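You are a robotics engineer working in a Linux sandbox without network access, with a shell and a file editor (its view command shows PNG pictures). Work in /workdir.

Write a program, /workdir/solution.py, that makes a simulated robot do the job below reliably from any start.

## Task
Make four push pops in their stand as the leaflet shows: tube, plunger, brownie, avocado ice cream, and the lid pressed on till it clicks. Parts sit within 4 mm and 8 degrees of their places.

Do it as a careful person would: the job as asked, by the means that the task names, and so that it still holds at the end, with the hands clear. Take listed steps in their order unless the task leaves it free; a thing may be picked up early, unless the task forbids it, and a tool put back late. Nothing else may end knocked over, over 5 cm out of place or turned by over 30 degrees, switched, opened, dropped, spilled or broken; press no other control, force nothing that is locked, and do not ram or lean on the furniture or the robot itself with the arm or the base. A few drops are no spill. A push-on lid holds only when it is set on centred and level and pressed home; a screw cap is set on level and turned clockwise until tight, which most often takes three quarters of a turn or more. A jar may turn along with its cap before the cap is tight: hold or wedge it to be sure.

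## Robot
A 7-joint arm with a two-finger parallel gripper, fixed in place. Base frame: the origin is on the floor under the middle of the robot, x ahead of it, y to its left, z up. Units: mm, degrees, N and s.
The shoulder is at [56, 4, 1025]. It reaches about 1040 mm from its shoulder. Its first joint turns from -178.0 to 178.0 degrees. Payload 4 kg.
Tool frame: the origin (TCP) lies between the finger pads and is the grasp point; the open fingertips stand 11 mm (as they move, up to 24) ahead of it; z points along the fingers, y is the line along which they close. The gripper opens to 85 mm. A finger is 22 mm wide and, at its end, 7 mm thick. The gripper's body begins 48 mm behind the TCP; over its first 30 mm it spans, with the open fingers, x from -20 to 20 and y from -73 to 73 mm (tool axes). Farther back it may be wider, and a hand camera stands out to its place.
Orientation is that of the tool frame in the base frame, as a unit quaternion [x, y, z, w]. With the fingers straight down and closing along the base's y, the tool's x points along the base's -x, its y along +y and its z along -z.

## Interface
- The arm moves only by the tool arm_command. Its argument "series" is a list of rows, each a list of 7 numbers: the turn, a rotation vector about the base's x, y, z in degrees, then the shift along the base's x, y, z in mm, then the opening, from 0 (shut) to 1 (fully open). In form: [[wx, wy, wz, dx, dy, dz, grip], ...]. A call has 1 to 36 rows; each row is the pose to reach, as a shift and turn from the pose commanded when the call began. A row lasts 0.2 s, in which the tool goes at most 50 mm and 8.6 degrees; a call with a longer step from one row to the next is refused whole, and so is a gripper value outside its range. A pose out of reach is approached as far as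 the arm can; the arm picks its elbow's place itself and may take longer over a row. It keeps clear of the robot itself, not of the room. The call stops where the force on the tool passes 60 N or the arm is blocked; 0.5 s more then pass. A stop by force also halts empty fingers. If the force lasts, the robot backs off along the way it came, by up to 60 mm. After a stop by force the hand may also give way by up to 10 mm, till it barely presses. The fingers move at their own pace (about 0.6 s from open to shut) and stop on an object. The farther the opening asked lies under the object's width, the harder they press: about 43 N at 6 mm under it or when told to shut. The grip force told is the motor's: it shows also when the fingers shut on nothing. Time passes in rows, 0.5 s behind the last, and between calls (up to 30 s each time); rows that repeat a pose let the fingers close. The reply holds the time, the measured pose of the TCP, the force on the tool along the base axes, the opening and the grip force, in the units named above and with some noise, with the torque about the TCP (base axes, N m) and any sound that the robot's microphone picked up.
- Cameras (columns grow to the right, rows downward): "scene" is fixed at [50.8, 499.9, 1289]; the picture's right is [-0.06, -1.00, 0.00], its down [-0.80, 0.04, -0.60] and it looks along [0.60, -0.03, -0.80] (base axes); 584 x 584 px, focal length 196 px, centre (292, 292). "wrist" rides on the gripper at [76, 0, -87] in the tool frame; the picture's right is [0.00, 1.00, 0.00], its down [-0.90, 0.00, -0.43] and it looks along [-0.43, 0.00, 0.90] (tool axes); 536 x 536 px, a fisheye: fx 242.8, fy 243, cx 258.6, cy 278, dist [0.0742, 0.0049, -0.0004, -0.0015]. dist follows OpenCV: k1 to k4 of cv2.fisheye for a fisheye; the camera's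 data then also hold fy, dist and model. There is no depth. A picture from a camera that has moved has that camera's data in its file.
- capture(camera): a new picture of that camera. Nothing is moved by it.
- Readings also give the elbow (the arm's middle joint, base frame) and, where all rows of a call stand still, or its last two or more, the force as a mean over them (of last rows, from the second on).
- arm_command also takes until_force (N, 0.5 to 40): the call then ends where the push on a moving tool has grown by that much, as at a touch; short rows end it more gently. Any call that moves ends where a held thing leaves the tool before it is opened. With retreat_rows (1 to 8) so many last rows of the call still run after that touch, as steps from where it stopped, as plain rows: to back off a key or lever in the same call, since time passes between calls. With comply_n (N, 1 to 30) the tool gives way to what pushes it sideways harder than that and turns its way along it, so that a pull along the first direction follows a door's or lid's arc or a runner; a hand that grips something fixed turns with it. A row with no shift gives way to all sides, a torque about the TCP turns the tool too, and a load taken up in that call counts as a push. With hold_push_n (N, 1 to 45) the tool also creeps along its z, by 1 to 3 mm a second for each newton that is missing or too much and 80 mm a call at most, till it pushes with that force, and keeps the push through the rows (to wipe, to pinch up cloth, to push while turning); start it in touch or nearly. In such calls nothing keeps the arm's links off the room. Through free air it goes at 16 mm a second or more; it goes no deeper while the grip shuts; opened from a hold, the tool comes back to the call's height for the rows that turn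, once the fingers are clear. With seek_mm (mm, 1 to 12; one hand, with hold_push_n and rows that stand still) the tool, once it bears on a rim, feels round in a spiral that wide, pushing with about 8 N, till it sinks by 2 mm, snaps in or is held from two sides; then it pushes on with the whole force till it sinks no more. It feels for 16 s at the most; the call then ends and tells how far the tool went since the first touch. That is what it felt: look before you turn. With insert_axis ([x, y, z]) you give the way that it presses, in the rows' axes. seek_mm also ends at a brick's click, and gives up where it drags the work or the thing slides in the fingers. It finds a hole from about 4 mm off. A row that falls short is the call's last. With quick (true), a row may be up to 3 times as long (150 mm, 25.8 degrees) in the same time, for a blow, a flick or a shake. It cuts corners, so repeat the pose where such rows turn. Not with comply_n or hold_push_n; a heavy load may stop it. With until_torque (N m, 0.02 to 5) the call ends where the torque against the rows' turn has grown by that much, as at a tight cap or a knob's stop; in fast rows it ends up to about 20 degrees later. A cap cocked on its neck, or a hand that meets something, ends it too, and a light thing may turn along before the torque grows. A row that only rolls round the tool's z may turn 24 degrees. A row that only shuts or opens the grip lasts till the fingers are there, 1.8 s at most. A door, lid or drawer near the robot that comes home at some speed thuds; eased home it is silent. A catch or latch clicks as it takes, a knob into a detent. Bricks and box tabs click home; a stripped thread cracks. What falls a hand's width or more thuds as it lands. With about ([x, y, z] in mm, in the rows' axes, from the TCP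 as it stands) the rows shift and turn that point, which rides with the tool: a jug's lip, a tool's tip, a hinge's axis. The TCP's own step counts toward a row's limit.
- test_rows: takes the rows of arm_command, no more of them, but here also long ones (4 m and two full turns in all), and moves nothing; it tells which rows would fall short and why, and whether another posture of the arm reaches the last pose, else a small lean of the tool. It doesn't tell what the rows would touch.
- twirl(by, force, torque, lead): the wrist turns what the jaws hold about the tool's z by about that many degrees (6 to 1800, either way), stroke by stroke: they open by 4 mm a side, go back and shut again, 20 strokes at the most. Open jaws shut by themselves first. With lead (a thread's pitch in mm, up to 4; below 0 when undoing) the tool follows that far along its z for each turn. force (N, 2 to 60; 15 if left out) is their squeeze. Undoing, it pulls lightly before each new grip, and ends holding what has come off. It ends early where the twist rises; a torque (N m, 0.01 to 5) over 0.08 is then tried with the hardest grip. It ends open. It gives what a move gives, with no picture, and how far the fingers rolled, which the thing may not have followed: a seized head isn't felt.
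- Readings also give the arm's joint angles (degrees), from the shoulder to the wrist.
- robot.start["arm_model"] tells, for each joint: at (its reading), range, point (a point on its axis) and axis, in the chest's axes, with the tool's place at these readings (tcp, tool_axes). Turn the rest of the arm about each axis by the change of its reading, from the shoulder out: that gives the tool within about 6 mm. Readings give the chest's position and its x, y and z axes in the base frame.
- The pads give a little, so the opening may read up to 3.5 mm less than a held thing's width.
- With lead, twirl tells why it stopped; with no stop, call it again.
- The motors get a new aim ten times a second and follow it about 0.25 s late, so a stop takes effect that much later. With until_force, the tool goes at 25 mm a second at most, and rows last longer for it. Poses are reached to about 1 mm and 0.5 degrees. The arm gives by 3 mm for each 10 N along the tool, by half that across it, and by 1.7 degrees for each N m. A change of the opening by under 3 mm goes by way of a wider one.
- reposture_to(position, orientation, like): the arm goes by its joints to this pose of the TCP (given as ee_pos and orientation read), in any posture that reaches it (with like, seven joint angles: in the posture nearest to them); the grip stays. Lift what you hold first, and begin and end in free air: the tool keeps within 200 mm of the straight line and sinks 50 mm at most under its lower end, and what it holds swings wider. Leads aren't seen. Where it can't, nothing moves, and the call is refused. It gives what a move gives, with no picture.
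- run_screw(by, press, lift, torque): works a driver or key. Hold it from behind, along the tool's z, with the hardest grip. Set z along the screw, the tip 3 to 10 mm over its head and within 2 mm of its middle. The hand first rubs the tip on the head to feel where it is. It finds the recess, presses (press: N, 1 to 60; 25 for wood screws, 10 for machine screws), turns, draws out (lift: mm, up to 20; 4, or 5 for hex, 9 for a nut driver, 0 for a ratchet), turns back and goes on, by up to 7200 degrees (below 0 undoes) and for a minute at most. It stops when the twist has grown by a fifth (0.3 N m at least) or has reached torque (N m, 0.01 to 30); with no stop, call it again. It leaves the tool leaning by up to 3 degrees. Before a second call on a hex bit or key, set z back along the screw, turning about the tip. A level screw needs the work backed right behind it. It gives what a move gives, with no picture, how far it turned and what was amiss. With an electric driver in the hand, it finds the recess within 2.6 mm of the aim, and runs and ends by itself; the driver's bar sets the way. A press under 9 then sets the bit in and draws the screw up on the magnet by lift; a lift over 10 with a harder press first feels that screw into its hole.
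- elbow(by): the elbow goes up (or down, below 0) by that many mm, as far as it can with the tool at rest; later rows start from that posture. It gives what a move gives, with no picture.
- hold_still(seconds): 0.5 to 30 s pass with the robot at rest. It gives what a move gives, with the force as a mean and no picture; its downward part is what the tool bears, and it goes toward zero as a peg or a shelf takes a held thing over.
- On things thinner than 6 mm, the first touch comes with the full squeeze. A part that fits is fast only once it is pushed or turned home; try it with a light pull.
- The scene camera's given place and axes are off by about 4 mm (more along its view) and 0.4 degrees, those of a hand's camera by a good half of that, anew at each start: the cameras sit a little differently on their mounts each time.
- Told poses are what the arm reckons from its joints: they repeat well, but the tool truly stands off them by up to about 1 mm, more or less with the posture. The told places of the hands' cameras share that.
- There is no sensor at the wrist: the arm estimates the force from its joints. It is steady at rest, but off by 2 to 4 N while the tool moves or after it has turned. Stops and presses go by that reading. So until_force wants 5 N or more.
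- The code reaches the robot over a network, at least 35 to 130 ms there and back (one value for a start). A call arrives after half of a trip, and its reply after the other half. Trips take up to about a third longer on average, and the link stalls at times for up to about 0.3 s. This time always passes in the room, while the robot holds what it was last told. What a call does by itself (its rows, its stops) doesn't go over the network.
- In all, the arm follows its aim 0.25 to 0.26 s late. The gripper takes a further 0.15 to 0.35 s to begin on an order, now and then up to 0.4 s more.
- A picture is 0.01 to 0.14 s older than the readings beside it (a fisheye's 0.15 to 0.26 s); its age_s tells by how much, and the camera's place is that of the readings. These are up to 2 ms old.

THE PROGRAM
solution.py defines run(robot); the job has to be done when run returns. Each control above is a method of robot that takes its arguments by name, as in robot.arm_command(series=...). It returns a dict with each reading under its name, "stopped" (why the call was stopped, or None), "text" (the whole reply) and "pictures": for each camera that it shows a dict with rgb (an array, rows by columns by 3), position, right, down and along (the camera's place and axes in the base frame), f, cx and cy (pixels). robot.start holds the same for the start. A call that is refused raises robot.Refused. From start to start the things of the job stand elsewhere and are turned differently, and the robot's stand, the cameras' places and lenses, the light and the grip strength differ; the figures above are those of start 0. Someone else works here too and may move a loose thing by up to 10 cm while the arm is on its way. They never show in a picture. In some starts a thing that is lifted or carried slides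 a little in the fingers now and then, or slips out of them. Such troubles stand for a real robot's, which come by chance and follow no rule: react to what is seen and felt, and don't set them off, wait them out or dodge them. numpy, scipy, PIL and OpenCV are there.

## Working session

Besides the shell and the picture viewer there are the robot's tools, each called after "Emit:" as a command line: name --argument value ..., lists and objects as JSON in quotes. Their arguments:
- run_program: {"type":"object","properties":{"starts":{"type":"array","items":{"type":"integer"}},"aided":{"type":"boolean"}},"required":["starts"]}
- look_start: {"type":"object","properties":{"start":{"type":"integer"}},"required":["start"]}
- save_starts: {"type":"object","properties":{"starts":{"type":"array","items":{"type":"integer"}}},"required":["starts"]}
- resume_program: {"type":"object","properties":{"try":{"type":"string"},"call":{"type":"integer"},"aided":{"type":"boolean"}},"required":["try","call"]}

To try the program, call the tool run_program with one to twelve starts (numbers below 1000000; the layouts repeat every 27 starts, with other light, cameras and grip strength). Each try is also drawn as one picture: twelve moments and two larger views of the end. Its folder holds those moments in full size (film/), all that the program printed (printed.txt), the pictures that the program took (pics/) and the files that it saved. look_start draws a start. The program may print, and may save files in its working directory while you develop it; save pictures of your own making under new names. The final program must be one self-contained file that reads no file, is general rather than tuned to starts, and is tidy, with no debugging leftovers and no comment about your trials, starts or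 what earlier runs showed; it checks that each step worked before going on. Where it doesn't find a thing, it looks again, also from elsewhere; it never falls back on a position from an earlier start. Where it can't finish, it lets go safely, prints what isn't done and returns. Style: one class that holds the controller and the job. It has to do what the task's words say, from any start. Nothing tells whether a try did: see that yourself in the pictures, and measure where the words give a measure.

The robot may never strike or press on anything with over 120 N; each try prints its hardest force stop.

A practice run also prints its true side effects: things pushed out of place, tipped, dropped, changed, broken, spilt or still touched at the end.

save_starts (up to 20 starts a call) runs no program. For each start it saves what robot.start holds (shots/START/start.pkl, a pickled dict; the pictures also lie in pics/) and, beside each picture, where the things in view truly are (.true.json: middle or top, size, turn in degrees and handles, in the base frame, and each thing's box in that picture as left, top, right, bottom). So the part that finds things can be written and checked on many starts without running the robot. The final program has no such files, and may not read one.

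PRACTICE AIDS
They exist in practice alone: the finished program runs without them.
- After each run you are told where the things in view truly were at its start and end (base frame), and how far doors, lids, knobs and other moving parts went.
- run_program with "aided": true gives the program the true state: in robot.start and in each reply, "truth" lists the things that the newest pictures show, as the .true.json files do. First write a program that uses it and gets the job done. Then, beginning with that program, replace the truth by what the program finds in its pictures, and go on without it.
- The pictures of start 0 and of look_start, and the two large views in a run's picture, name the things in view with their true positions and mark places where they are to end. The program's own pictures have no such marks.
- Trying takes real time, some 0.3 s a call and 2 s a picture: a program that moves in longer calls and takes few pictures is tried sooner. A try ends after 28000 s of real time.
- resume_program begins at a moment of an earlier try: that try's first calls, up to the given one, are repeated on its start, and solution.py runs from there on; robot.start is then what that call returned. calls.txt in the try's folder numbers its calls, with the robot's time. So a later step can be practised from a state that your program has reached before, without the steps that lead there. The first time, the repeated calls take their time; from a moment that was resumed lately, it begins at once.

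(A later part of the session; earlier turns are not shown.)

```bash
cd /workdir; ls; wc -l src/*; cat src/00_head.py src/30_class.py src/60_job.py
```

```text
build.sh
dev
pics
runs
shots
solution.py
src
start0
v
  166 src/00_head.py
  288 src/10_optics.py
  138 src/20_arm.py
   36 src/30_class.py
  432 src/40_see.py
  248 src/50_move.py
  302 src/60_job.py
 1610 total
"""Assembles four push pops in their stand: tubes, plungers, brownies, ice cream, lids.

Lengths are in mm and angles in degrees. A part is a centre and an axis; a tool pose is
a position and a matrix whose columns are the tool's axes.
"""
from types import SimpleNamespace as Record

import cv2
import numpy as np
from scipy.spatial.transform import Rotation

UP, LEVEL = np.eye(3)[2], np.eye(3)[:2]

# Heights of the table and of what stands on it.
TABLE, TRAY_FLOOR, RACK_TOP, SOCKET_FLOOR, SOCKET_RIM, TUBE_RIM = 740, 744, 780, 818, 832, 892
SOCKETS = np.array([-114.0, -38.0, 38.0, 114.0])

# Each part is made of cylinders (from, to, radius) along its axis; the first is gripped.
SHAPES = {
    "tube": [(-37.0, 37.0, 25.0)],
    "plunger": [(-4.0, 4.0, 21.5), (-68.0, -4.0, 3.5)],
    "brownie": [(-11.0, 11.0, 20.7)],
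    "ice cream": [(-15.0, 15.0, 20.8)],
    "lid": [(-5.5, 5.5, 28.5)],
}
EDGE_RADII = {"brownie": 2.5, "ice cream": 2.5}
LID_DOME = 7.0
# The height of each part's centre in a finished push pop, in the order of assembly.
SEATS = {"tube": 855.0, "plunger": 829.0, "brownie": 844.0, "ice cream": 870.0, "lid": 886.5}
FILLINGS = ("plunger", "brownie", "ice cream")
# How far along a part's axis, from its centre, the fingers reach.
FINGER_LEVELS = {"tube": 14.0, "plunger": -4.5, "brownie": -3.0, "ice cream": -2.0, "lid": -2.5}
# The angles between the fingers and a part's axis at which grips are tried.
LEANS = np.arange(-175.0, 181.0, 5.0)
# The height of the TCP between places, and how far over a place it stops to look.
TRAVEL, HOVER = 1005.0, 75.0

# Where the tool goes to look over the table: ahead of and left of the stand, yaw, height.
SURVEY = [(0, -76, 90, 965), (20, 100, 60, 1005), (20, 290, 20, 1005), (30, -80, 0, 1005), (40, -260, -10, 1005),
          (-140, -250, -80, 1005), (-210, -280, -150, 1005), (-140, -40, -140, 1005), (-240, 30, -100, 1005),
          (-150, 170, -110, 1005), (-150, 350, -90, 1005), (0, 76, -90, 965)]

# The arm: each joint's axis, the link that follows it, and the range in which it works well.
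HINGES = np.array([(0, 0, 1), (0, 1, 0), (0, 0, -1), (0, 1, 0), (0, 0, -1), (0, 1, 0), (0, 0, -1)], float)
LINKS = np.array([(0, 0, 0), (0, -11.8, 0), (0, 0, 420.8), (0, 12.8, 0), (0, 0, 314.4), (0, 0, 0), (0, 0, 309.5)])
JOINT_RANGE = np.array([(-170, -120, -170, 18, -170, -113, -170), (170, 120, 170, 141, 170, 113, 170)])
# How far the elbow is swung aside from straight up.
SWIVELS = (0.0, -25.0, 25.0)

# From the logarithms of red, green and blue to lightness, warmth and greenness.
TONES = np.float32([[1 / 3, 1, -0.5], [1 / 3, 0, 1], [1 / 3, -1, -0.5]])

# Scores, out of 1, that mark how far a part seen in the pictures is believed.
LIKELY, DOUBTFUL, SURE = 0.3, 0.44, 0.53


def dot(a, b):
    return np.einsum("...i,...i", a, b)


def length(v):
    return np.sqrt(dot(v, v))


def unit(v):
    return v / (length(v)[..., None] + 1e-12)


def heading(degrees):
    """The level unit vector at this angle from the base's x."""
    a = np.radians(degrees)
    return np.stack([np.cos(a), np.sin(a), np.zeros_like(a)], -1)


def bearing(v):
    return np.degrees(np.arctan2(v[..., 1], v[..., 0]))


def wrap(degrees):
    return (degrees + 180.0) % 360.0 - 180.0


def angle(a, b):
    return np.degrees(np.arccos(np.clip(dot(a, b), -1, 1)))


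def ramp(value, zero, one):
    return np.clip((value - zero) / (one - zero), 0, 1)


def turn(vector):
    """The matrices of rotation vectors."""
    return Rotation.from_rotvec(np.reshape(vector, (-1, 3)), degrees=True).as_matrix().reshape(*np.shape(vector), 3)


def turn_between(start, end):
    return Rotation.from_matrix(end @ start.T).as_rotvec(degrees=True)


def swing(a, b):
    """The rotation vector of the shortest turn from direction a to b."""
    return unit(np.cross(a, b)) * angle(a, b)[..., None]


def across(axis):
    """Two directions at right angles to an axis and to each other."""
    first = unit(np.cross(axis, [0.48, 0.36, -0.8]))
    return first, np.cross(axis, first)


def fingers_down(yaw):
    """Tool axes with the fingers straight down and the camera toward this bearing."""
    x = heading(yaw)
    return np.stack([x, heading(yaw - 90.0), 0 * x - UP], -1)


def tool_yaw(axes):
    """The bearing of the camera once the tool is swung upright."""
    return bearing((turn(swing(axes[..., 2], -UP)) @ axes)[..., 0])


def fingertip(opening):
    """How far the fingertips stand ahead of the TCP."""
    return np.interp(opening, [0, 25, 43, 60, 72, 85], [24.3, 23.8, 22.0, 19.0, 15.7, 11.0])


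def finger_sections(opening):
    """Cuts through one finger from its tip to the palm: half x, inner y, outer y, z."""
    tip, half = fingertip(opening), opening / 2
    knuckle = 57 + 0.19 * opening
    return np.array([[11, half, half + 7.5, tip], [11, half, half + 14, tip - 6],
                     [13.5, half, half + 31, tip - 42], [20, half - 3, half + 32, tip - 46],
                     [20, half - 15, knuckle, -60], [20, 0, knuckle - 6, -98]])


def block(centre, axes, half):
    return Record(centre=np.array(centre, float), axes=axes, half=np.array(half, float))


def rods(part):
    """A part as solids for distance()."""
    return [Record(centre=part.centre + part.axis * (low + high) / 2, axis=part.axis,
                   half=np.array([radius, (high - low) / 2]))
            for low, high, radius in SHAPES[part.kind]]


def apart(part, others):
    return all(length(other.centre - part.centre) > 25 for other in others)


def distance(points, solids):
    """Signed distance from each point to the nearest of these blocks and rods."""
    columns = np.ascontiguousarray(points.reshape(-1, 3).T, np.float32)
    nearest = np.full(columns.shape[1], 999, np.float32)
    for solid in solids:
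        offset = columns - np.float32(solid.centre)[:, None]
        if len(solid.half) == 3:
            reach = np.abs(np.float32(solid.axes.T) @ offset)
        else:
            along = np.float32(solid.axis) @ offset
            reach = np.stack([np.sqrt(np.maximum(sum(offset * offset) - along * along, 0)), np.abs(along)])
        beyond = reach - np.float32(solid.half)[:, None]
        nearest = np.minimum(nearest, np.sqrt(sum(np.maximum(beyond, 0) ** 2)) + np.minimum(beyond.max(0), 0))
    return nearest.reshape(points.shape[:-1])


class PushPopMaker:
    """The controller and the job."""

    def __init__(self, robot):
        self.robot = robot
        self.random = np.random.default_rng(0)
        self.clicked = False
        self.read(robot.start)
        self.aim = (self.position, self.axes)
        self.opening = 85.0
        self.swivel = 0.0
        self.shoulder = np.array(robot.start["chest position"], float)
        self.shoulder[:2] += robot.start["arm_model"]["point"][0][:2]
        camera = robot.start["pictures"]["wrist"]
        self.camera_place = (camera["position"] - self.position) @ self.axes
        self.camera_axes = np.array([camera[name] for name in ("right", "down", "along")]) @ self.axes
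        self.mount_error = np.zeros(6)
        self.wood = np.float32([4.9, 0.58, 0.02])
        self.stand = self.table = self.tray = None
        self.fixtures = {}
        self.loose = []
        self.seated = [[] for _ in SOCKETS]
        self.held = None
        self.handled = set()
        self.mishaps = []
        self.vacant = []

    def read(self, reply):
        self.reply = reply
        self.position = np.array(reply["ee_pos"], float)
        self.axes = Rotation.from_quat(reply["orientation"]).as_matrix()
        self.joints = np.array(reply["joint angles"], float)
        self.width = reply["width"]
        sounds = "".join(line for line in reply["text"].splitlines() if line.startswith("heard"))
        self.clicked = self.clicked or "snap" in sounds or "click" in sounds

    # Keeping track of the table

    def survey_views(self, turned=0.0):
        return [self.look_from(self.hub(self.spot(ahead, left, 0), self.stand.yaw + yaw + turned, height))
                for ahead, left, yaw, height in SURVEY]

    def views_round(self, point, offsets, height=TRAVEL):
        """Views from these places ahead of and left of a point, as the robot faces it."""
        self.set_opening(85)
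        yaw = bearing(point - self.shoulder)
        return [self.look_from(self.hub(point + turn(yaw * UP) @ [*offset, 0], yaw, height)) for offset in offsets]

    def get_bearings(self):
        """Find the stand, then everything round it."""
        views = [self.view_of(picture) for picture in self.robot.start["pictures"].values()]
        for sweep in (0.0, 45.0, -45.0, 90.0, -90.0):
            if self.sight_stand(views):
                views = [self.look_from(self.hub(self.spot(-70, 0, 0), self.stand.yaw, 1080))]
                if self.find_stand(views):
                    break
            views.append(self.look_from(self.hub(self.shoulder + 400 * heading(sweep), sweep, 1120)))
        else:
            return False
        self.wood = views[0].wood
        views += self.survey_views()
        self.calibrate(views)
        self.find_fixtures(views)
        self.take_stock(views)
        self.find_clutter(views)
        return True

    def follow_stand(self):
        """Find the stand anew, near where it was."""
        views = [self.look_from(self.hub(self.spot(-70, left, 0), self.stand.yaw, 1030)) for left in (-90, 0, 90)]
        if self.find_stand(views):
            for view in views:
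                self.situate(view)
            self.fit_stand(views)

    def trusted(self):
        return [part for part in self.loose if part.score > DOUBTFUL]

    def missing(self, kind):
        return len(SOCKETS) - sum(part.kind == kind for part in sum(self.seated, self.trusted()))

    def take_stock(self, views):
        self.loose = self.trusted()
        for kind in reversed(SEATS):
            self.loose += self.find_parts(views, kind, self.missing(kind), self.parts())

    def socket_under(self, part):
        """The socket that a loose part lies over, if any."""
        gaps = [length((part.centre - self.spot(0, left, 0))[:2]) for left in SOCKETS]
        return int(np.argmin(gaps)) if min(gaps) < 45 and part.centre[2] > SOCKET_FLOOR else None

    def forget(self, part):
        self.loose = [other for other in self.loose if other is not part]

    def still_there(self, part):
        """Look at a part and its neighbours; note the part's pose, forget what is gone, and tell if all is as it was."""
        view, unchanged = self.look(), True
        for other in [other for other in self.trusted() if other is not part] + [part]:
            seen = self.confirm(view, other) if length(other.centre - part.centre) < 220 else other
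            if seen is None:
                self.forget(other)
                self.vacant.append(other.centre)
                unchanged = False
            elif other is part:
                unchanged &= length(seen.centre - part.centre) < 4 and angle(seen.axis, part.axis) < 5
                part.centre, part.axis = seen.centre, seen.axis
        return unchanged

    def look_again(self, around=None):
        """Look for the missing parts round a point and, failing that, all over the table and on the stand."""
        if around is not None:
            self.take_stock(self.views_round(around, [(-150, 0), (-30, -110), (40, 0), (-30, 110)]))
        if around is None or any(map(self.missing, SEATS)):
            self.set_opening(85)
            views = self.survey_views(self.random.uniform(-25, 25))
            if self.stand_shift(views[0]) is None:
                self.follow_stand()
            self.loose = [part for part in self.loose if self.socket_under(part) is not None]
            self.take_stock(views)
        for kind in SEATS:
            for socket in range(len(SOCKETS)):
                if self.missing(kind) and kind in self.handled:
                    self.inspect(kind, socket)

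    # Handling the parts

    def holds(self, width):
        return abs(self.width - width + 1) < 4

    def recover(self, point):
        """Lay down what the fingers still hold, and look for it there or else round this point."""
        self.withdraw()
        if self.held and self.width > self.opening + 3:
            point = self.set_aside()
        self.held = None
        self.look_again(point)

    def pick_up(self, pick):
        """Grip a part and bring it up to the hub; False if it has moved or did not come along."""
        part, route, count = pick.part.beside, pick.route, len(self.loose)
        self.set_opening(85)
        if self.travel(route[0], pick.swivel) and self.still_there(part):
            self.opening = pick.width + pick.play
            if self.move(*route[1:]):
                if self.still_there(part):
                    self.grip(pick, part)
                if self.move(*route[::-1]) and self.held and self.holds(pick.width):
                    return True
            self.mishaps.append(pick.pose)
        if len(self.loose) < count:
            self.recover(part.centre)
        return False

    def grip(self, pick, part):
        """From over a part, go down, shut the fingers on it if it is still there, and rise a little."""
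        pose = matched(pick.pose, pick.held, part)
        arrived = self.move(raised(pose, 30)) and self.move(pose, step=5, until_force=9)
        if not arrived and length(self.position - pose[0]) > 2:
            self.forget(part)
        elif self.still_there(part):
            self.forget(part)
            self.handled.add(part.kind)
            self.clicked = False
            self.set_opening(pick.width - 12)
            if self.holds(pick.width):
                self.held = in_tool(part, (self.position, self.axes))
                self.held.centre[1], self.held.axis = pick.held.centre[1], pick.held.axis
            else:
                self.set_opening(pick.width + pick.play)
        self.move(raised(self.aim, 30), step=12)

    def line_up(self, put):
        """Look at the held part and the stand; the tool pose at which to let go, and whether the stand is in place."""
        view = self.look()
        self.held = self.measure_held(view, self.held)
        seen = np.zeros(3) if put.part.socket is None else self.stand_shift(view)
        shift = np.zeros(3) if seen is None else seen
        pose = matched(put.pose, self.held, Record(centre=put.part.centre + shift, axis=put.part.axis))
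        return lifted(pose, put.lift + shift[2] - lowest_tip(*pose, put.width) if put.lift else -0.5), seen is not None

    def bring_over(self, put):
        """Carry the held part to over its place, planning anew if it has slid or the stand has moved; else None."""
        for attempt in range(4):
            if not (put and self.travel(put.route[0], put.swivel) and self.move(*put.route[1:]) and self.holds(put.width)):
                break
            pose, stand_in_place = self.line_up(put)
            as_planned = angle(self.held.axis, put.held.axis) < 3 and length(pose[0] - put.pose[0]) < 6
            if as_planned and (stand_in_place or attempt > 0):
                put.pose = pose
                return put
            self.move(*put.route[-2::-1])
            if not stand_in_place:
                self.follow_stand()
                put.part = self.seat(put.part.kind, put.part.socket)
            puts = self.options(put.part, present_grip(put.part, self.held, put.width), put.play, put.lift)
            puts.cost += 0.2 * (3 - np.sum(puts.axes * pose[1], (-1, -2)))
            put = None
            while put is None and puts.cost.min() < np.inf:
                put = self.cheapest(puts, 0, self.held)
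        return None

    def lower(self, put):
        """Lower the held part into its place; False if it meets something on the way or is lost."""
        pose, capping = put.pose, put.part.kind == "lid" and put.part.socket is not None
        self.move(lifted(pose, HOVER), lifted(pose, 40), step=20)
        for _ in range(3):
            if not (self.move(lifted(pose, 20), step=5, until_force=9) and self.holds(put.width)):
                break
            pose = self.line_up(put)[0]
            if angle(pose[1][:, 2], put.pose[1][:, 2]) > 8:
                break
            self.centre_on(lifted(pose, 16))
            arrived = self.move(lifted(self.aim, -16 - 6 * capping), step=3, until_force=15 if capping else 7)
            if arrived and put.lift:
                self.centre_on(pose)
            if self.clicked or self.position[2] - pose[0][2] < (8 if put.part.socket is None else 3):
                return True
        return False

    def press_lid(self, pose):
        """Press a lid that was let go at this pose home with the shut fingers."""
        touching = lifted(pose, TUBE_RIM + LID_DOME - lowest_tip(*pose, 0))
        self.move(lifted(touching, 20))
        self.set_opening(0)
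        self.move(lifted(touching, -15), step=3, until_force=28)
        self.move(lifted(touching, 20), step=15)

    def put_down(self, planned):
        """Bring the held part to its place, on the table or in a socket, let it go and see where it is."""
        kind, socket = planned.part.kind, planned.part.socket
        put = self.bring_over(planned)
        if put is None or not self.lower(put):
            self.mishaps.append(planned.pose)
            self.recover(self.position)
            return
        self.set_opening(put.width + put.play)
        self.held = None
        self.move(raised(self.aim, 30), step=15)
        if kind == "lid" and socket is not None and not self.clicked:
            self.press_lid(put.pose)
        self.move(*put.route[::-1])
        if socket is None or not self.inspect(kind, socket):
            self.look_again(put.part.centre)

    def set_aside(self):
        """Lay the held part on a free spot of the table, just as it is held; give that spot."""
        spot = self.free_spots(self.held)[0]
        hub = self.hub(spot, self.stand.yaw + 90)
        self.travel(hub)
        part = carried(self.held, hub)
        lowest = min(corners(part.kind, part.centre[None], part.axis[None])[..., 2].min(), hub[0][2] - 27)
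        self.move(lifted(hub, TABLE + 30 - lowest), step=20)
        self.move(lifted(hub, TABLE - lowest), step=5, until_force=7)
        self.set_opening(self.width + 16)
        self.held = None
        self.withdraw()
        return spot

    def inspect(self, kind, socket):
        """Look at a socket and note a new part there, as seated or else as loose; False if there is none."""
        for attempt in range(2):
            seat = self.spot(0, SOCKETS[socket], 865 if kind == "tube" else TUBE_RIM)
            views = self.views_round(seat, [(-25, 0), (-110, 0)], 965)
            shifts = [self.stand_shift(view) for view in views]
            if attempt or any(shift is not None for shift in shifts):
                break
            self.follow_stand()
        for view, shift in zip(views, shifts):
            view.eye = view.eye if shift is None else view.eye - shift
        part, edges, colour = self.sitting(views, kind, socket)
        if socket in self.sockets_for(kind) and edges > 0.5 and colour > 0.45 and (kind != "lid" or self.clicked):
            self.seated[socket].append(part)
            if kind != "lid":
                self.seated[socket][0].centre[:2] = self.mouth(views, socket)
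            return True
        views += self.views_round(seat, [(-60, -70), (-60, 70)], 975)
        found = [self.identify(views, kind, seat + aside * heading(self.stand.yaw + 90)) for aside in (0, -25, 25)]
        known = [other for other in self.parts() if other.kind == kind]
        found = [part for part in found if part.score > DOUBTFUL and apart(part, known)]
        self.loose += sorted(found, key=lambda part: part.score)[-1:]
        return bool(found)

    # The job

    def sockets_for(self, kind):
        return [socket for socket, parts in enumerate(self.seated) if len(parts) == list(SEATS).index(kind)]

    def next_plan(self, kind, sockets):
        """The best next move: a part that sits badly is reset, else one is fetched, by a detour if need be."""
        parts = [part for part in self.loose if part.kind == kind]
        for part in parts:
            if self.socket_under(part) in sockets:
                self.forget(part)
                plan = self.plan([part], [self.put_options(kind, self.socket_under(part))])
                self.loose.append(part)
                if plan:
                    return plan
        blocked = [self.socket_under(part) for part in self.loose]
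        places = [self.put_options(kind, socket) for socket in sockets if socket not in blocked]
        plan = self.plan(parts, places)
        if not places or (plan and plan.cost < 3.5):
            return plan
        for part in parts:
            detour = self.detour(part, places)
            if detour and (plan is None or detour.cost + 0.5 < plan.cost):
                return detour
        return plan

    def assemble(self):
        for kind in SEATS:
            surveys = 0
            for _ in range(20):
                sockets = self.sockets_for(kind)
                if not sockets or surveys > 2:
                    break
                plan = self.next_plan(kind, sockets)
                if plan is None:
                    surveys += 1
                    self.look_again()
                elif self.pick_up(plan.pick):
                    self.put_down(plan.put)

    def work(self):
        try:
            if self.get_bearings():
                self.assemble()
        except self.robot.Refused as refusal:
            print("The robot refused a move:", refusal)
            if self.held:
                self.withdraw()
                self.set_aside()
        for number, parts in enumerate(self.seated, 1):
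            if len(parts) < len(SEATS):
                print(f"Not done: push pop {number} lacks its {', '.join(list(SEATS)[len(parts):])}.")


def run(robot):
    PushPopMaker(robot).work()
```

```bash
cd /workdir; cat src/40_see.py
```

```text
    # Pictures

    def look(self, camera="wrist"):
        self.read(self.robot.hold_still(seconds=0.5))
        return self.view_of(self.robot.capture(camera=camera)["pictures"][camera])

    def view_of(self, picture):
        rgb = np.asarray(picture["rgb"], np.float32)
        tone = np.log(blur(rgb, 0.7) + 10) @ TONES
        view = Record(told_eye=np.array(picture["position"], float),
                      told_axes=np.array([picture[name] for name in ("right", "down", "along")], float),
                      focal=np.float32([picture["f"], picture.get("fy", picture["f"])]),
                      middle=np.float32([picture["cx"], picture["cy"]]),
                      dist=np.float32(picture["dist"]) if picture.get("model") == "fisheye" else None,
                      rgb=blur(rgb, 0.5), tone=tone, edges=edge_field(tone), likeness={}, width=self.width)
        if view.dist is not None:
            view.told_eye, view.told_axes = self.position + self.axes @ self.camera_place, self.camera_axes @ self.axes.T
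        self.situate(view)
        if self.stand is None:
            colours = tone[view.depth > 0]
        else:
            points = level_grid(self.stand.centre, self.stand.yaw, (-220, 150), (-400, 400), 10) + TABLE * UP
            pixels = project(view, points)
            colours = sample(tone, pixels)[in_sight(view, points, pixels)]
        colours = colours[np.all(np.abs(colours - self.wood) < [0.8, 0.2, 0.1], 1)]
        view.wood = np.median(colours, 0) if len(colours) > 50 else self.wood
        return view

    def situate(self, view):
        """Give a view its corrected place, and how far each of its pixels can see."""
        error = self.mount_error * (view.dist is not None)
        view.eye = view.told_eye + error[:3] @ view.told_axes
        view.axes = turn(error[3:]) @ view.told_axes
        height, width = view.tone.shape[:2]
        view.depth = np.full((height, width), 3000, np.float32)
        view.pale = np.zeros((height, width), bool)
        if view.dist is None:
            return
        pixels = np.dstack(np.meshgrid(np.arange(width), np.arange(height)))
        directions = rays(view, pixels[::2, ::2] + 0.5)
        for solid in self.solids("stand", "leaflet", "rack"):
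            view.pale = view.depth < 3000
            pace = 1 / (np.tensordot(solid.axes, directions, (0, 2)) + 1e-9)
            middle = ((solid.centre - view.eye) @ solid.axes)[:, None, None] * pace
            extent = solid.half[:, None, None] * np.abs(pace)
            near, far = (middle - extent).max(0), (middle + extent).min(0)
            depth = np.float32(np.where((near < far) & (near > 0), near + 6, 3000))
            view.depth = np.minimum(view.depth, cv2.resize(depth, (width, height), interpolation=cv2.INTER_NEAREST))
        sections = finger_sections(view.width)
        for side in (-1, 1):
            corners = np.array([[(s * x, side * y, z) for s in (-1, 0, 1) for y in (inner, outer)]
                                for x, inner, outer, z in sections])
            shown = project(view, (corners - self.camera_place) @ self.camera_axes.T @ view.told_axes + view.told_eye)
            for pair in zip(shown, shown[1:]):
                cv2.fillConvexPoly(view.depth, cv2.convexHull(np.int32(np.vstack(pair))), 0)
        view.depth[(length(pixels - view.middle) > 288) | (pixels[..., 1] > 412)] = 0
        view.depth = cv2.erode(view.depth, np.ones((5, 5)), borderType=cv2.BORDER_CONSTANT, borderValue=0)

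    # The room

    def solids(self, *names):
        return [solid for name in names for solid in self.fixtures.get(name, [])]

    def spot(self, ahead, left, height):
        """A point given from the stand's middle; ahead is away from the robot."""
        return self.stand.centre + turn(self.stand.yaw * UP) @ [ahead, left, height]

    def set_stand(self, centre, yaw):
        if heading(yaw) @ (centre - self.shoulder) < 0:
            yaw += 180
        for part in sum(self.seated, []):
            part.centre = centre * [1, 1, 0] + turn((yaw - self.stand.yaw) * UP) @ (part.centre - self.stand.centre)
        self.stand = Record(centre=centre * [1, 1, 0], yaw=wrap(yaw))
        self.fixtures["stand"] = [block(self.spot(0, 0, TABLE), turn(yaw * UP), half)
                                  for half in ([34, 158, SOCKET_FLOOR - TABLE], [48, 165, 14])]

    def sight_stand(self, views):
        """Place the stand roughly by its colour."""
        grid = level_grid(self.shoulder, 0.0, (-300, 1000), (-900, 900), 10)
        pink = np.max([mosaic([view], [likeness(view, "stand")], grid + 805 * UP) for view in views], 0)
        score, centre, yaw = best_placing(grid, [(pink, border(18, 150)), (-pink, border(75, 200))], range(-90, 90, 3))
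        if score > 0.2:
            self.set_stand(centre, yaw)
        return score > 0.2

    def find_stand(self, views):
        """Place the stand by the rims of its sockets."""
        grid = level_grid(self.stand.centre, self.stand.yaw, (-200, 200), (-300, 300), 2)
        pink = mosaic(views, [likeness(view, "stand") for view in views], grid + SOCKET_FLOOR * UP)
        lines = mosaic(views, [length(view.edges) for view in views], grid + SOCKET_RIM * UP)
        rims = circle(SOCKETS[:, None] * [0, 1, 0], UP, 28.7, 40)[0].reshape(-1, 3)
        score, centre, yaw = best_placing(grid, [(pink, border(31, 154)), (-pink, border(46, 170)), (2 * lines, rims)],
                                          self.stand.yaw + np.arange(-24, 24, 0.75))
        if score > 1.2:
            self.set_stand(centre, yaw)
        return score > 1.2

    def socket_edges(self, shift, swell):
        """The sockets' holes and rims, with the stand moved by (x, y, yaw) and their radii swollen."""
        middles = self.stand.centre + [*shift[:2], 0] + SOCKETS[:, None] * heading(self.stand.yaw + 90 + shift[2])
        circles = [circle(middles + height * UP, np.tile(UP, (4, 1)), radius, 24) for height, radius in
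                   ((SOCKET_FLOOR, 8.9 + swell[0]), (SOCKET_RIM, 27.2 - swell[1]), (SOCKET_RIM, 30.2 + swell[1]))]
        return [np.concatenate(column, 1).reshape(-1, 3) for column in zip(*circles)] + [True]

    def calibrate(self, views):
        """Fit the stand's place and the camera's place on its mount together."""
        def model(x):
            edges = self.socket_edges(x[6:9], x[9:])
            return [(Record(**{**vars(view), "eye": view.told_eye + x[:3] @ view.told_axes,
                               "axes": turn(x[3:6]) @ view.told_axes}), *edges) for view in views]

        def middles(x):
            return np.concatenate([project(*shown[:2]).reshape(4, -1, 2).mean(1) for shown in model(x)])

        spread = np.array([8, 8, 8, 1, 1, 1, 20, 20, 5, 0.3, 0.3])
        shifts = np.float32(np.mgrid[-14:15, -14:15].reshape(2, -1).T)
        support = []
        for view, points, tangents, _ in model(0 * spread):
            pixels, normals = trace(view, points, tangents)
            shifted = edge_support(view, pixels + shifts[:, None], normals) * in_sight(view, points, pixels)
            support.extend(shifted.reshape(len(shifts), 4, -1).mean(2).T)
        gaps, clear = shifts[np.argmax(support, 1)], np.max(support, 1) > 0.35
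        slopes = np.stack([(middles(0.05 * step) - middles(0 * step))[clear].ravel() / 0.05 for step in np.eye(11)], 1)
        rough = robust_step(slopes, gaps[clear].ravel(), 1, 0 * spread, spread, (30, 8, 4, 2, 1, 1))
        x = rough + fit_edges(lambda step: model(rough + step), spread, (1.5, 1.5, 1.5, 1, 1))
        self.mount_error = x[:6]
        self.set_stand(self.stand.centre + [x[6], x[7], 0], self.stand.yaw + x[8])
        for view in views:
            self.situate(view)

    def find_fixtures(self, views):
        """Place the table, the wall, the rack, the tray and the leaflet."""
        grid = level_grid(self.stand.centre, self.stand.yaw, (-420, 520), (-640, 640), 4)

        def laid(what, height):
            return mosaic(views, [likeness(view, what) for view in views], grid + height * UP)

        def row(ahead, left):
            return np.stack(np.broadcast_arrays(ahead, left, 0), -1)

        yaws = self.stand.yaw + np.arange(-30, 30.1, 1.5)
        wood, grey, red = laid("wood", TABLE), laid("grey", TABLE + 4), laid("rack", RACK_TOP)
        holes = mosaic(views, [np.clip(blur(view.tone[..., 0], 4) - view.tone[..., 0], 0, 0.3) for view in views],
                       grid + RACK_TOP * UP)
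        _, centre, yaw = best_placing(grid, [(red, border(19, 134)), (-red, border(34, 149)),
                                             (3 * holes * blur(red, 2), row(0, SOCKETS))], yaws)
        self.fixtures["rack"] = [self.fit_block(views, centre, yaw, [24, 140, RACK_TOP - TABLE])]

        _, centre, yaw = best_placing(grid, [(grey, border(140, 70)), (wood, border(158, 88))], yaws)
        self.tray = self.fit_block(views, centre, yaw, [150, 80, 12])
        self.fixtures["tray"] = [
            block(self.tray.centre + side * self.tray.axes @ offset, self.tray.axes, half) for side in (-1, 1)
            for offset, half in (([147, 0, 0], [5, 80, 13]), ([0, 77, 0], [150, 5, 13]))]

        ground = np.where(distance(grid + TABLE * UP, [self.tray]) < 5, np.float32(1), wood - grey)
        light = mosaic(views, [view.tone[..., 0] - view.wood[0] for view in views], grid + TABLE * UP)
        front, end = np.arange(60, 800, 8), np.arange(10, 520, 8)
        _, corner, yaw = best_placing(grid, [(ground, row(end, 6)), (-ground, row(end, -6)),
                                             (ground, row(end, 20)), (-ground, row(end, -40)),
                                             (3 * light, row(6, front)), (-3 * light, row(-6, front))], yaws)
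        self.table = self.fit_block(views, corner + turn(yaw * UP) @ [345, 600, 0], yaw, [345, 600, 0])
        self.fixtures["wall"] = [block(self.table.centre - 1118 * self.table.axes[:, 1], self.table.axes,
                                       [3000, 500, 3000])]

        foot = np.arange(-204, 205, 8)
        _, centre, yaw = best_placing(grid, [(-ground, row(6, foot)), (ground, row(-6, foot)),
                                             (0.3 * grey, row(8, [-203, 203])), (0.3 * wood, row(8, [-220, 220]))], yaws)

        def sheet(x):
            axes = turn((yaw + x[2]) * UP) @ turn([0, -62, 0])
            return block(centre + [x[0], x[1], TABLE] + axes @ [150, 0, -70], axes, [150, 211, 70])

        self.fixtures["leaflet"] = [sheet(fit_edges(lambda x: [(view, *top_edges(sheet(x)), True) for view in views],
                                                    [5, 5, 2], (8, 6, 4, 3, 2)))]
        for view in views:
            self.situate(view)

    def fit_block(self, views, centre, yaw, half):
        """A block on the table, set by the edges of its top."""
        def placed(x):
            return block(centre + [x[0], x[1], TABLE], turn((yaw + x[2]) * UP), half)

        return placed(fit_edges(lambda x: [(view, *top_edges(placed(x)), True) for view in views], [4, 4, 2]))

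    def find_clutter(self, views):
        """Put posts over whatever else stands on the table."""
        grid = level_grid(self.stand.centre, self.stand.yaw, (-300, 400), (-420, 640), 4)
        known = self.solids("stand", "rack", "leaflet", "wall") + [self.tray] + [s for part in self.loose for s in rods(part)]
        unknown = (distance(grid + (TABLE + 10) * UP, known) > 22) & (self.table_margin(grid) > 10)
        self.fixtures["clutter"] = []
        other = [1 - likeness(view, "wood") for view in views]
        filled = blur(mosaic(views, other, grid + (TABLE + 15) * UP, doubt=0.05), 2) > 0.8
        for place in grid[::5, ::5][(filled & unknown)[::5, ::5]]:
            if distance(place + (RACK_TOP + 30) * UP, known) > 15:
                self.fixtures["clutter"].append(Record(centre=place + TABLE * UP, axis=UP, half=np.array([22.0, 80.0])))

    def table_margin(self, points):
        return (self.table.half - np.abs((points - self.table.centre) @ self.table.axes))[..., :2].min(-1)

    def stand_edges(self, view):
        """A view without what fills the tubes, and points and tangents on the stand's plate and sockets."""
        view = Record(**vars(view))
        for part in (part for parts in self.seated for part in parts[1:]):
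            hide(view, part)
        plate, rims = top_edges(self.fixtures["stand"][0]), self.socket_edges(np.zeros(3), np.zeros(2))
        shown = np.concatenate([np.arange(72) >= (24 if parts else 0) for parts in self.seated])
        return view, *(np.vstack([plate[index], rims[index][shown]]) for index in (0, 1))

    def stand_shift(self, view):
        """How far the stand seems shifted in this view; None if it is not about where it was."""
        view, points, tangents = self.stand_edges(view)
        shift = fit_edges(lambda x: [(view, points + x, tangents, True)], [2, 2, 0.5], (3, 2, 1.5, 1.5))
        pixels, normals = trace(view, points + shift, tangents)
        seen = in_sight(view, points + shift, pixels)
        support = edge_support(view, pixels, normals)[seen].sum() / (seen.sum() + 1)
        return shift if support > 0.27 and length(shift) < 2.5 else None

    def fit_stand(self, views):
        """Set the stand exactly by its edges."""
        edges, centre = [self.stand_edges(view) for view in views], self.stand.centre
        x = match_edges(lambda x: [(view, centre + x[:2] @ LEVEL + (points - centre) @ turn(-x[2] * UP), tangents, True)
                                   for view, points, tangents in edges],
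                        self.random.normal(size=(400, 3)) * [3, 3, 0.6])
        self.set_stand(centre + x, self.stand.yaw + x[2])

    # The parts

    def parts(self):
        return self.loose + sum(self.seated, [])

    def guesses(self, kind, seed, count):
        """Random poses in which a part may rest near a point."""
        axis = unit(self.random.normal(size=(count, 3)))
        if kind == "plunger":
            axis[::3] = unit(unit(axis[::3] * [1, 1, 0]) + 0.28 * UP)
        else:
            axis[::3], axis[1::3] = unit(axis[::3] * [1, 1, 0]), UP
        centre = seed + self.random.normal(size=(count, 3)) * [6, 6, 8]
        _, half, radius = SHAPES[kind][0]
        centre += axis * self.random.uniform(-0.7, 0.7, (count, 1)) * half
        centre[::2, 2] = TABLE + 1 + (half * np.abs(axis[:, 2]) + radius * np.hypot(axis[:, 0], axis[:, 1]))[::2]
        return centre, axis

    def plausibility(self, views, kind, centre, axis):
        """Resemblance, less a charge for sinking into what bears the part, or for floating."""
        edges, inside, outside = resemblance(views, kind, centre, axis)
        colour = 0.1 + 0.9 * ramp(inside, 0, 0.9) * (0.45 + 0.55 * ramp(inside - outside, 0, 0.5))
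        points = corners(kind, centre, axis)
        over_table = points[..., 2] - TABLE
        gaps = np.minimum(over_table, distance(points, self.solids("rack", "stand", "leaflet", "wall")))
        borne = np.minimum(gaps, distance(points, [rods(parts[0])[0] for parts in self.seated if parts]))
        amiss = np.maximum(borne.min(1) - 8, 0) + np.maximum(-3 - gaps[:, :24].min(1), 0)
        return (edges + 0.15) / 1.15 * colour - np.minimum(0.015 * amiss, 0.25)

    def search(self, views, kind, centre, axis, rounds=(4, 2.5, 1.5, 1)):
        """Breed the best of these poses until one fits the views."""
        for size in rounds:
            best = np.repeat(np.argsort(-self.plausibility(views, kind, centre, axis))[:12], 25)
            scale = size * (np.arange(len(best)) % 25 > 0)[:, None]
            centre = centre[best] + scale * self.random.normal(size=(len(best), 3)) * 0.7
            axis = unit(axis[best] + scale * self.random.normal(size=(len(best), 3)) * 0.03 * (np.arange(len(best)) % 3 > 0)[:, None])
        best = np.argmax(self.plausibility(views, kind, centre, axis))
        return Record(kind=kind, centre=centre[best], axis=axis[best])

    def refine(self, views, part, shifts, leans, reaches=(3, 2, 1.5, 1.5)):
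        """A part fitted to the edges; the lengths of the shifts and leans tell how free it is."""
        shifts, leans = np.reshape(shifts, (-1, 3)), np.reshape(leans, (-1, 3))

        def posed(x):
            return Record(kind=part.kind, centre=part.centre + x[:len(shifts)] @ unit(shifts),
                          axis=unit(part.axis + np.radians(x[len(shifts):]) @ unit(leans)))

        def model(x):
            now = posed(x)
            return [(view, *(column[0] for column in outline(now.kind, now.centre[None], now.axis[None], view.eye, 60)))
                    for view in views]

        return self.rated(views, posed(fit_edges(model, length([*shifts, *leans]), reaches)))

    def rated(self, views, part):
        part.score = self.plausibility(views, part.kind, part.centre[None], part.axis[None])[0]
        return part

    def identify(self, views, kind, seed):
        """The best pose of a part of this kind near a point, from the views that show it best."""
        near = seed + 14 * np.vstack([np.eye(3), -np.eye(3)])
        worth = [in_sight(view, near, project(view, near)).mean() / length(view.eye - seed) for view in views]
        views = [views[index] for index in np.argsort(worth)[::-1][:5] if worth[index] >= 0.15 * max(worth)]
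        part = self.search(views, kind, *self.guesses(kind, seed, 2400 if kind == "plunger" else 900))
        part = self.refine(views, part, 4 * np.eye(3), 8 * np.array(across(part.axis)))
        gap = corners(kind, part.centre[None], part.axis[None])[0, :24, 2].min() - self.floor_under(part.centre)
        if abs(gap) < 5:
            lowered = self.refine(views, Record(kind=kind, centre=part.centre - gap * UP, axis=part.axis),
                                  3 * LEVEL, 2 * np.array(across(part.axis)))
            part = lowered if lowered.score > part.score - 0.04 else part
        return part if kind == "plunger" else self.settle(views, part)

    def settle(self, views, part):
        """Set a part flat on the table or the tray if that fits as well, and tell its top from its bottom."""
        half, poses = SHAPES[part.kind][0][1], [part]
        for sign, height in [(1, half)] + [(-1, half + LID_DOME)] * (part.kind == "lid"):
            centres = (part.centre + self.random.normal(size=(500, 3)) * 7) * [1, 1, 0]
            centres[:, 2] = self.floor_under(part.centre) + height
            best = np.argmax(self.plausibility(views, part.kind, centres, 0 * centres + UP))
            poses.append(self.refine(views, Record(kind=part.kind, centre=centres[best], axis=sign * UP), LEVEL * 3, []))
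        part = max(poses, key=lambda pose: pose.score + 0.04 * (pose is not poses[0]))
        if part.kind == "tube":
            ends = part.centre + np.array([[-half], [half]]) * part.axis
            discs = circle(ends, np.array([part.axis] * 2), 15, 12)[0]
            clouding = mosaic(views, [view.wood[1] - view.tone[..., 1] for view in views], discs).mean(1)
            upside_down = clouding[1] > clouding[0] + 0.12 * part.axis[2]
        elif part.kind == "lid" and abs(part.axis[2]) > 0.8:
            gap = corners("lid", part.centre[None], part.axis[None])[0, :, 2].min() - self.floor_under(part.centre)
            upside_down = (3 < gap < 12) == (part.axis[2] > 0)
        elif part.kind == "lid":
            bulge = mosaic(views, [likeness(view, "lid") for view in views], part.centre + [[-10], [10]] * part.axis)
            upside_down = bulge[0] > bulge[1]
        else:
            upside_down = part.axis[2] < 0
        part.axis = -part.axis if upside_down else part.axis
        return part

    def floor_under(self, point):
        return TRAY_FLOOR if distance(point * [1, 1, 0] + TABLE * UP, [self.tray]) < 0 else TABLE

    def agreement(self, view, part, doubt=1):
        """The share of a part's outline that a view can see, and how well edges and colour there fit it."""
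        points, tangents, facing = outline(part.kind, part.centre[None], part.axis[None], view.eye, 60)
        pixels, normals = trace(view, points, tangents)
        seen = facing & in_sight(view, points, pixels)
        colour = resemblance([view], part.kind, part.centre[None], part.axis[None])[1, 0]
        return seen.sum() / facing.sum(), edge_support(view, pixels, normals)[seen].sum() / (seen.sum() + doubt), colour

    def confirm(self, view, part):
        """A loose part as this view shows it; None if it is not there, and the part itself if hidden."""
        sight = part.centre + np.arange(25, 200, 8)[:, None] * unit(view.eye - part.centre)
        others = [solid for other in self.parts() if other is not part for solid in rods(other)]
        if (length(view.eye - part.centre) > 450 or self.agreement(view, part)[0] < 0.6
                or distance(sight, others + self.solids("clutter")).min() < 2):
            return part
        swivel = [6 * unit(np.cross(part.axis, UP))] if abs(part.axis[2]) < 0.95 else []
        seen = self.refine([view], part, np.diag([4, 4, 0.2]), swivel, (4, 3, 2, 1.5))
        _, edges, colour = self.agreement(view, seen)
        return seen if edges > (0.3 if colour > 0.2 else 0.4) else None

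    def measure_held(self, view, held):
        """The held part in the tool's frame: as it was gripped, slid, or slid and turned. Its pixels are masked."""
        pose, closing = (self.position, self.axes), self.axes[:, 1]
        expected = carried(held, pose)
        along = expected.axis if abs(held.axis[1]) < 0.7 else self.axes[:, 2]
        pitch, sight = np.cross(closing, along), unit(expected.centre - view.eye)
        draws = self.random.normal(size=(4, 2000, 1)) * np.linspace(0, 1.3, 2000)[:, None]
        fits = []
        for sideways, lengthways, swivel, charge in ((1.6, 0.7, 0.4, 0), (7, 7, 1, 0.06), (7, 7, 18, 0.14)):
            centre = (expected.centre + sideways * draws[0] * pitch + lengthways * draws[1] * along
                      + 0.4 * draws[2] * closing)
            axis = unit(expected.axis + np.radians(swivel) * draws[3] * pitch)
            best = np.argmax(resemblance([view], held.kind, centre, axis)[0] - 0.012 * np.sum(draws[..., 0] ** 2, 0))
            part = self.refine([view], Record(kind=held.kind, centre=centre[best], axis=axis[best]),
                               [2 * np.cross(closing, sight), 0.5 * closing, 0.4 * lengthways * sight],
                               [swivel * pitch, 0.4 * closing], (2, 1.5, 1.5))
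            fits.append((self.agreement(view, part, doubt=20)[1] - charge, part))
        seen = max(fits, key=lambda fit: fit[0])[1]
        hide(view, seen)
        return in_tool(seen, pose)

    def sitting(self, views, kind, socket):
        """A part as it would sit in a socket, and how well edges and colour fit it in the worst of the views."""
        centres = self.spot(0, SOCKETS[socket], SEATS[kind]) + self.random.uniform(-3.5, 3.5, (300, 3)) * [1, 1, 0]
        best = np.argmax(resemblance(views, kind, centres, 0 * centres + UP)[0])
        part = self.refine(views, Record(kind=kind, centre=centres[best], axis=UP), 2 * LEVEL, [], (2, 1.5, 1.5))
        return part, *np.min([self.agreement(view, part)[1:] for view in views], 0)

    def mouth(self, views, socket):
        """Where the mouth of the tube in a socket is."""
        middle = self.spot(0, SOCKETS[socket], TUBE_RIM)
        points, tangents = (np.vstack(column) for column in zip(*(circle(middle, UP, r, 48) for r in (23, 25))))
        shift = match_edges(lambda x: [(view, points + x @ LEVEL, tangents, True) for view in views],
                            self.random.uniform(-2.5, 2.5, (150, 2)))
        return middle[:2] + 0.8 * shift

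    def chances(self, views, kind, known):
        """Points over the table, and how much a further part of this kind seems to be at each."""
        colours = [likeness(view, kind) * ~view.pale for view in views]
        for view, colour in zip(views, colours):
            for part in known:
                if part.kind == kind:
                    colour[cover(view, part)] = 0
                    hide(view, part)
        grid = level_grid(self.stand.centre, self.stand.yaw, (-400, 480), (-520, 700), 4)
        points = grid + (TABLE + np.array([3, 20, 38, 55, 74]))[:, None, None, None] * UP
        colour = mosaic(views, colours, points, doubt=0.5)
        free = (distance(points, self.fixtures["stand"]) > 4) & (distance(points, self.fixtures["leaflet"]) > 12)
        chance = np.array([blur(level, 2) for level in colour])
        if kind in ("tube", "plunger"):
            around = [np.roll(np.where(free, chance, 2), np.int32(10.5 * heading(a)[:2]), (1, 2)) for a in range(0, 360, 30)]
            chance = np.minimum(chance, 1) * (chance - np.maximum(around[:6], around[6:]).min(0) / 2
                                              - np.minimum(around, chance).mean(0) / 2)
            lines = mosaic(views, [blur(dot(view.edges, view.edges), 1) for view in views], points, doubt=0.5)
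            in_tray = distance(grid, [block(self.tray.centre, self.tray.axes, [128, 58, 999])])
            chance *= np.where(in_tray < 24, 0.3, 1)
            chance[1] += (blur(lines[1], 3) - 0.15) * (in_tray < 0)
            if kind == "tube":
                off_rim = np.abs(np.hypot(*np.mgrid[-9:10, -9:10]) - 6.2)
                ring = (off_rim < 0.5) / np.sum(off_rim < 0.5) - (off_rim < 2.5) / np.sum(off_rim < 2.5)
                chance[2] += 4 * np.maximum(np.minimum(*(cv2.filter2D(lines[end], -1, ring) for end in (0, -1))), 0)
        chance *= free & (distance(points, [solid for part in known for solid in rods(part)]) > 10)
        chance *= distance(grid + TABLE * UP, [self.table]) < 20
        return points, chance * ramp(length(grid - self.stand.centre), 750, 400)

    def find_parts(self, views, kind, count, known):
        """Up to so many loose parts of this kind, other than the known ones."""
        sure, likely, seeds, chance = [], [], [], None
        while len(sure) < count and len(seeds) < 12 + 2 * count:
            if chance is None:
                points, chance = self.chances(views, kind, known + sure)
            for seed in seeds:
                chance *= length(points - seed) > 20
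            if chance.max() < 0.02:
                break
            seeds.append(points[np.unravel_index(np.argmax(chance), chance.shape)])
            part = self.identify(views, kind, seeds[-1])
            part.score -= 0.1 * min(sum(length(place - part.centre) < 25 for place in self.vacant), 2)
            if part.score > SURE and apart(part, known + sure):
                sure, seeds, chance = sure + [part], seeds[:-1], None
            elif part.score > LIKELY:
                likely.append(part)
        for part in sorted(likely, key=lambda part: -part.score):
            if len(sure) < count and apart(part, known + sure):
                sure.append(part)
        return sure
```

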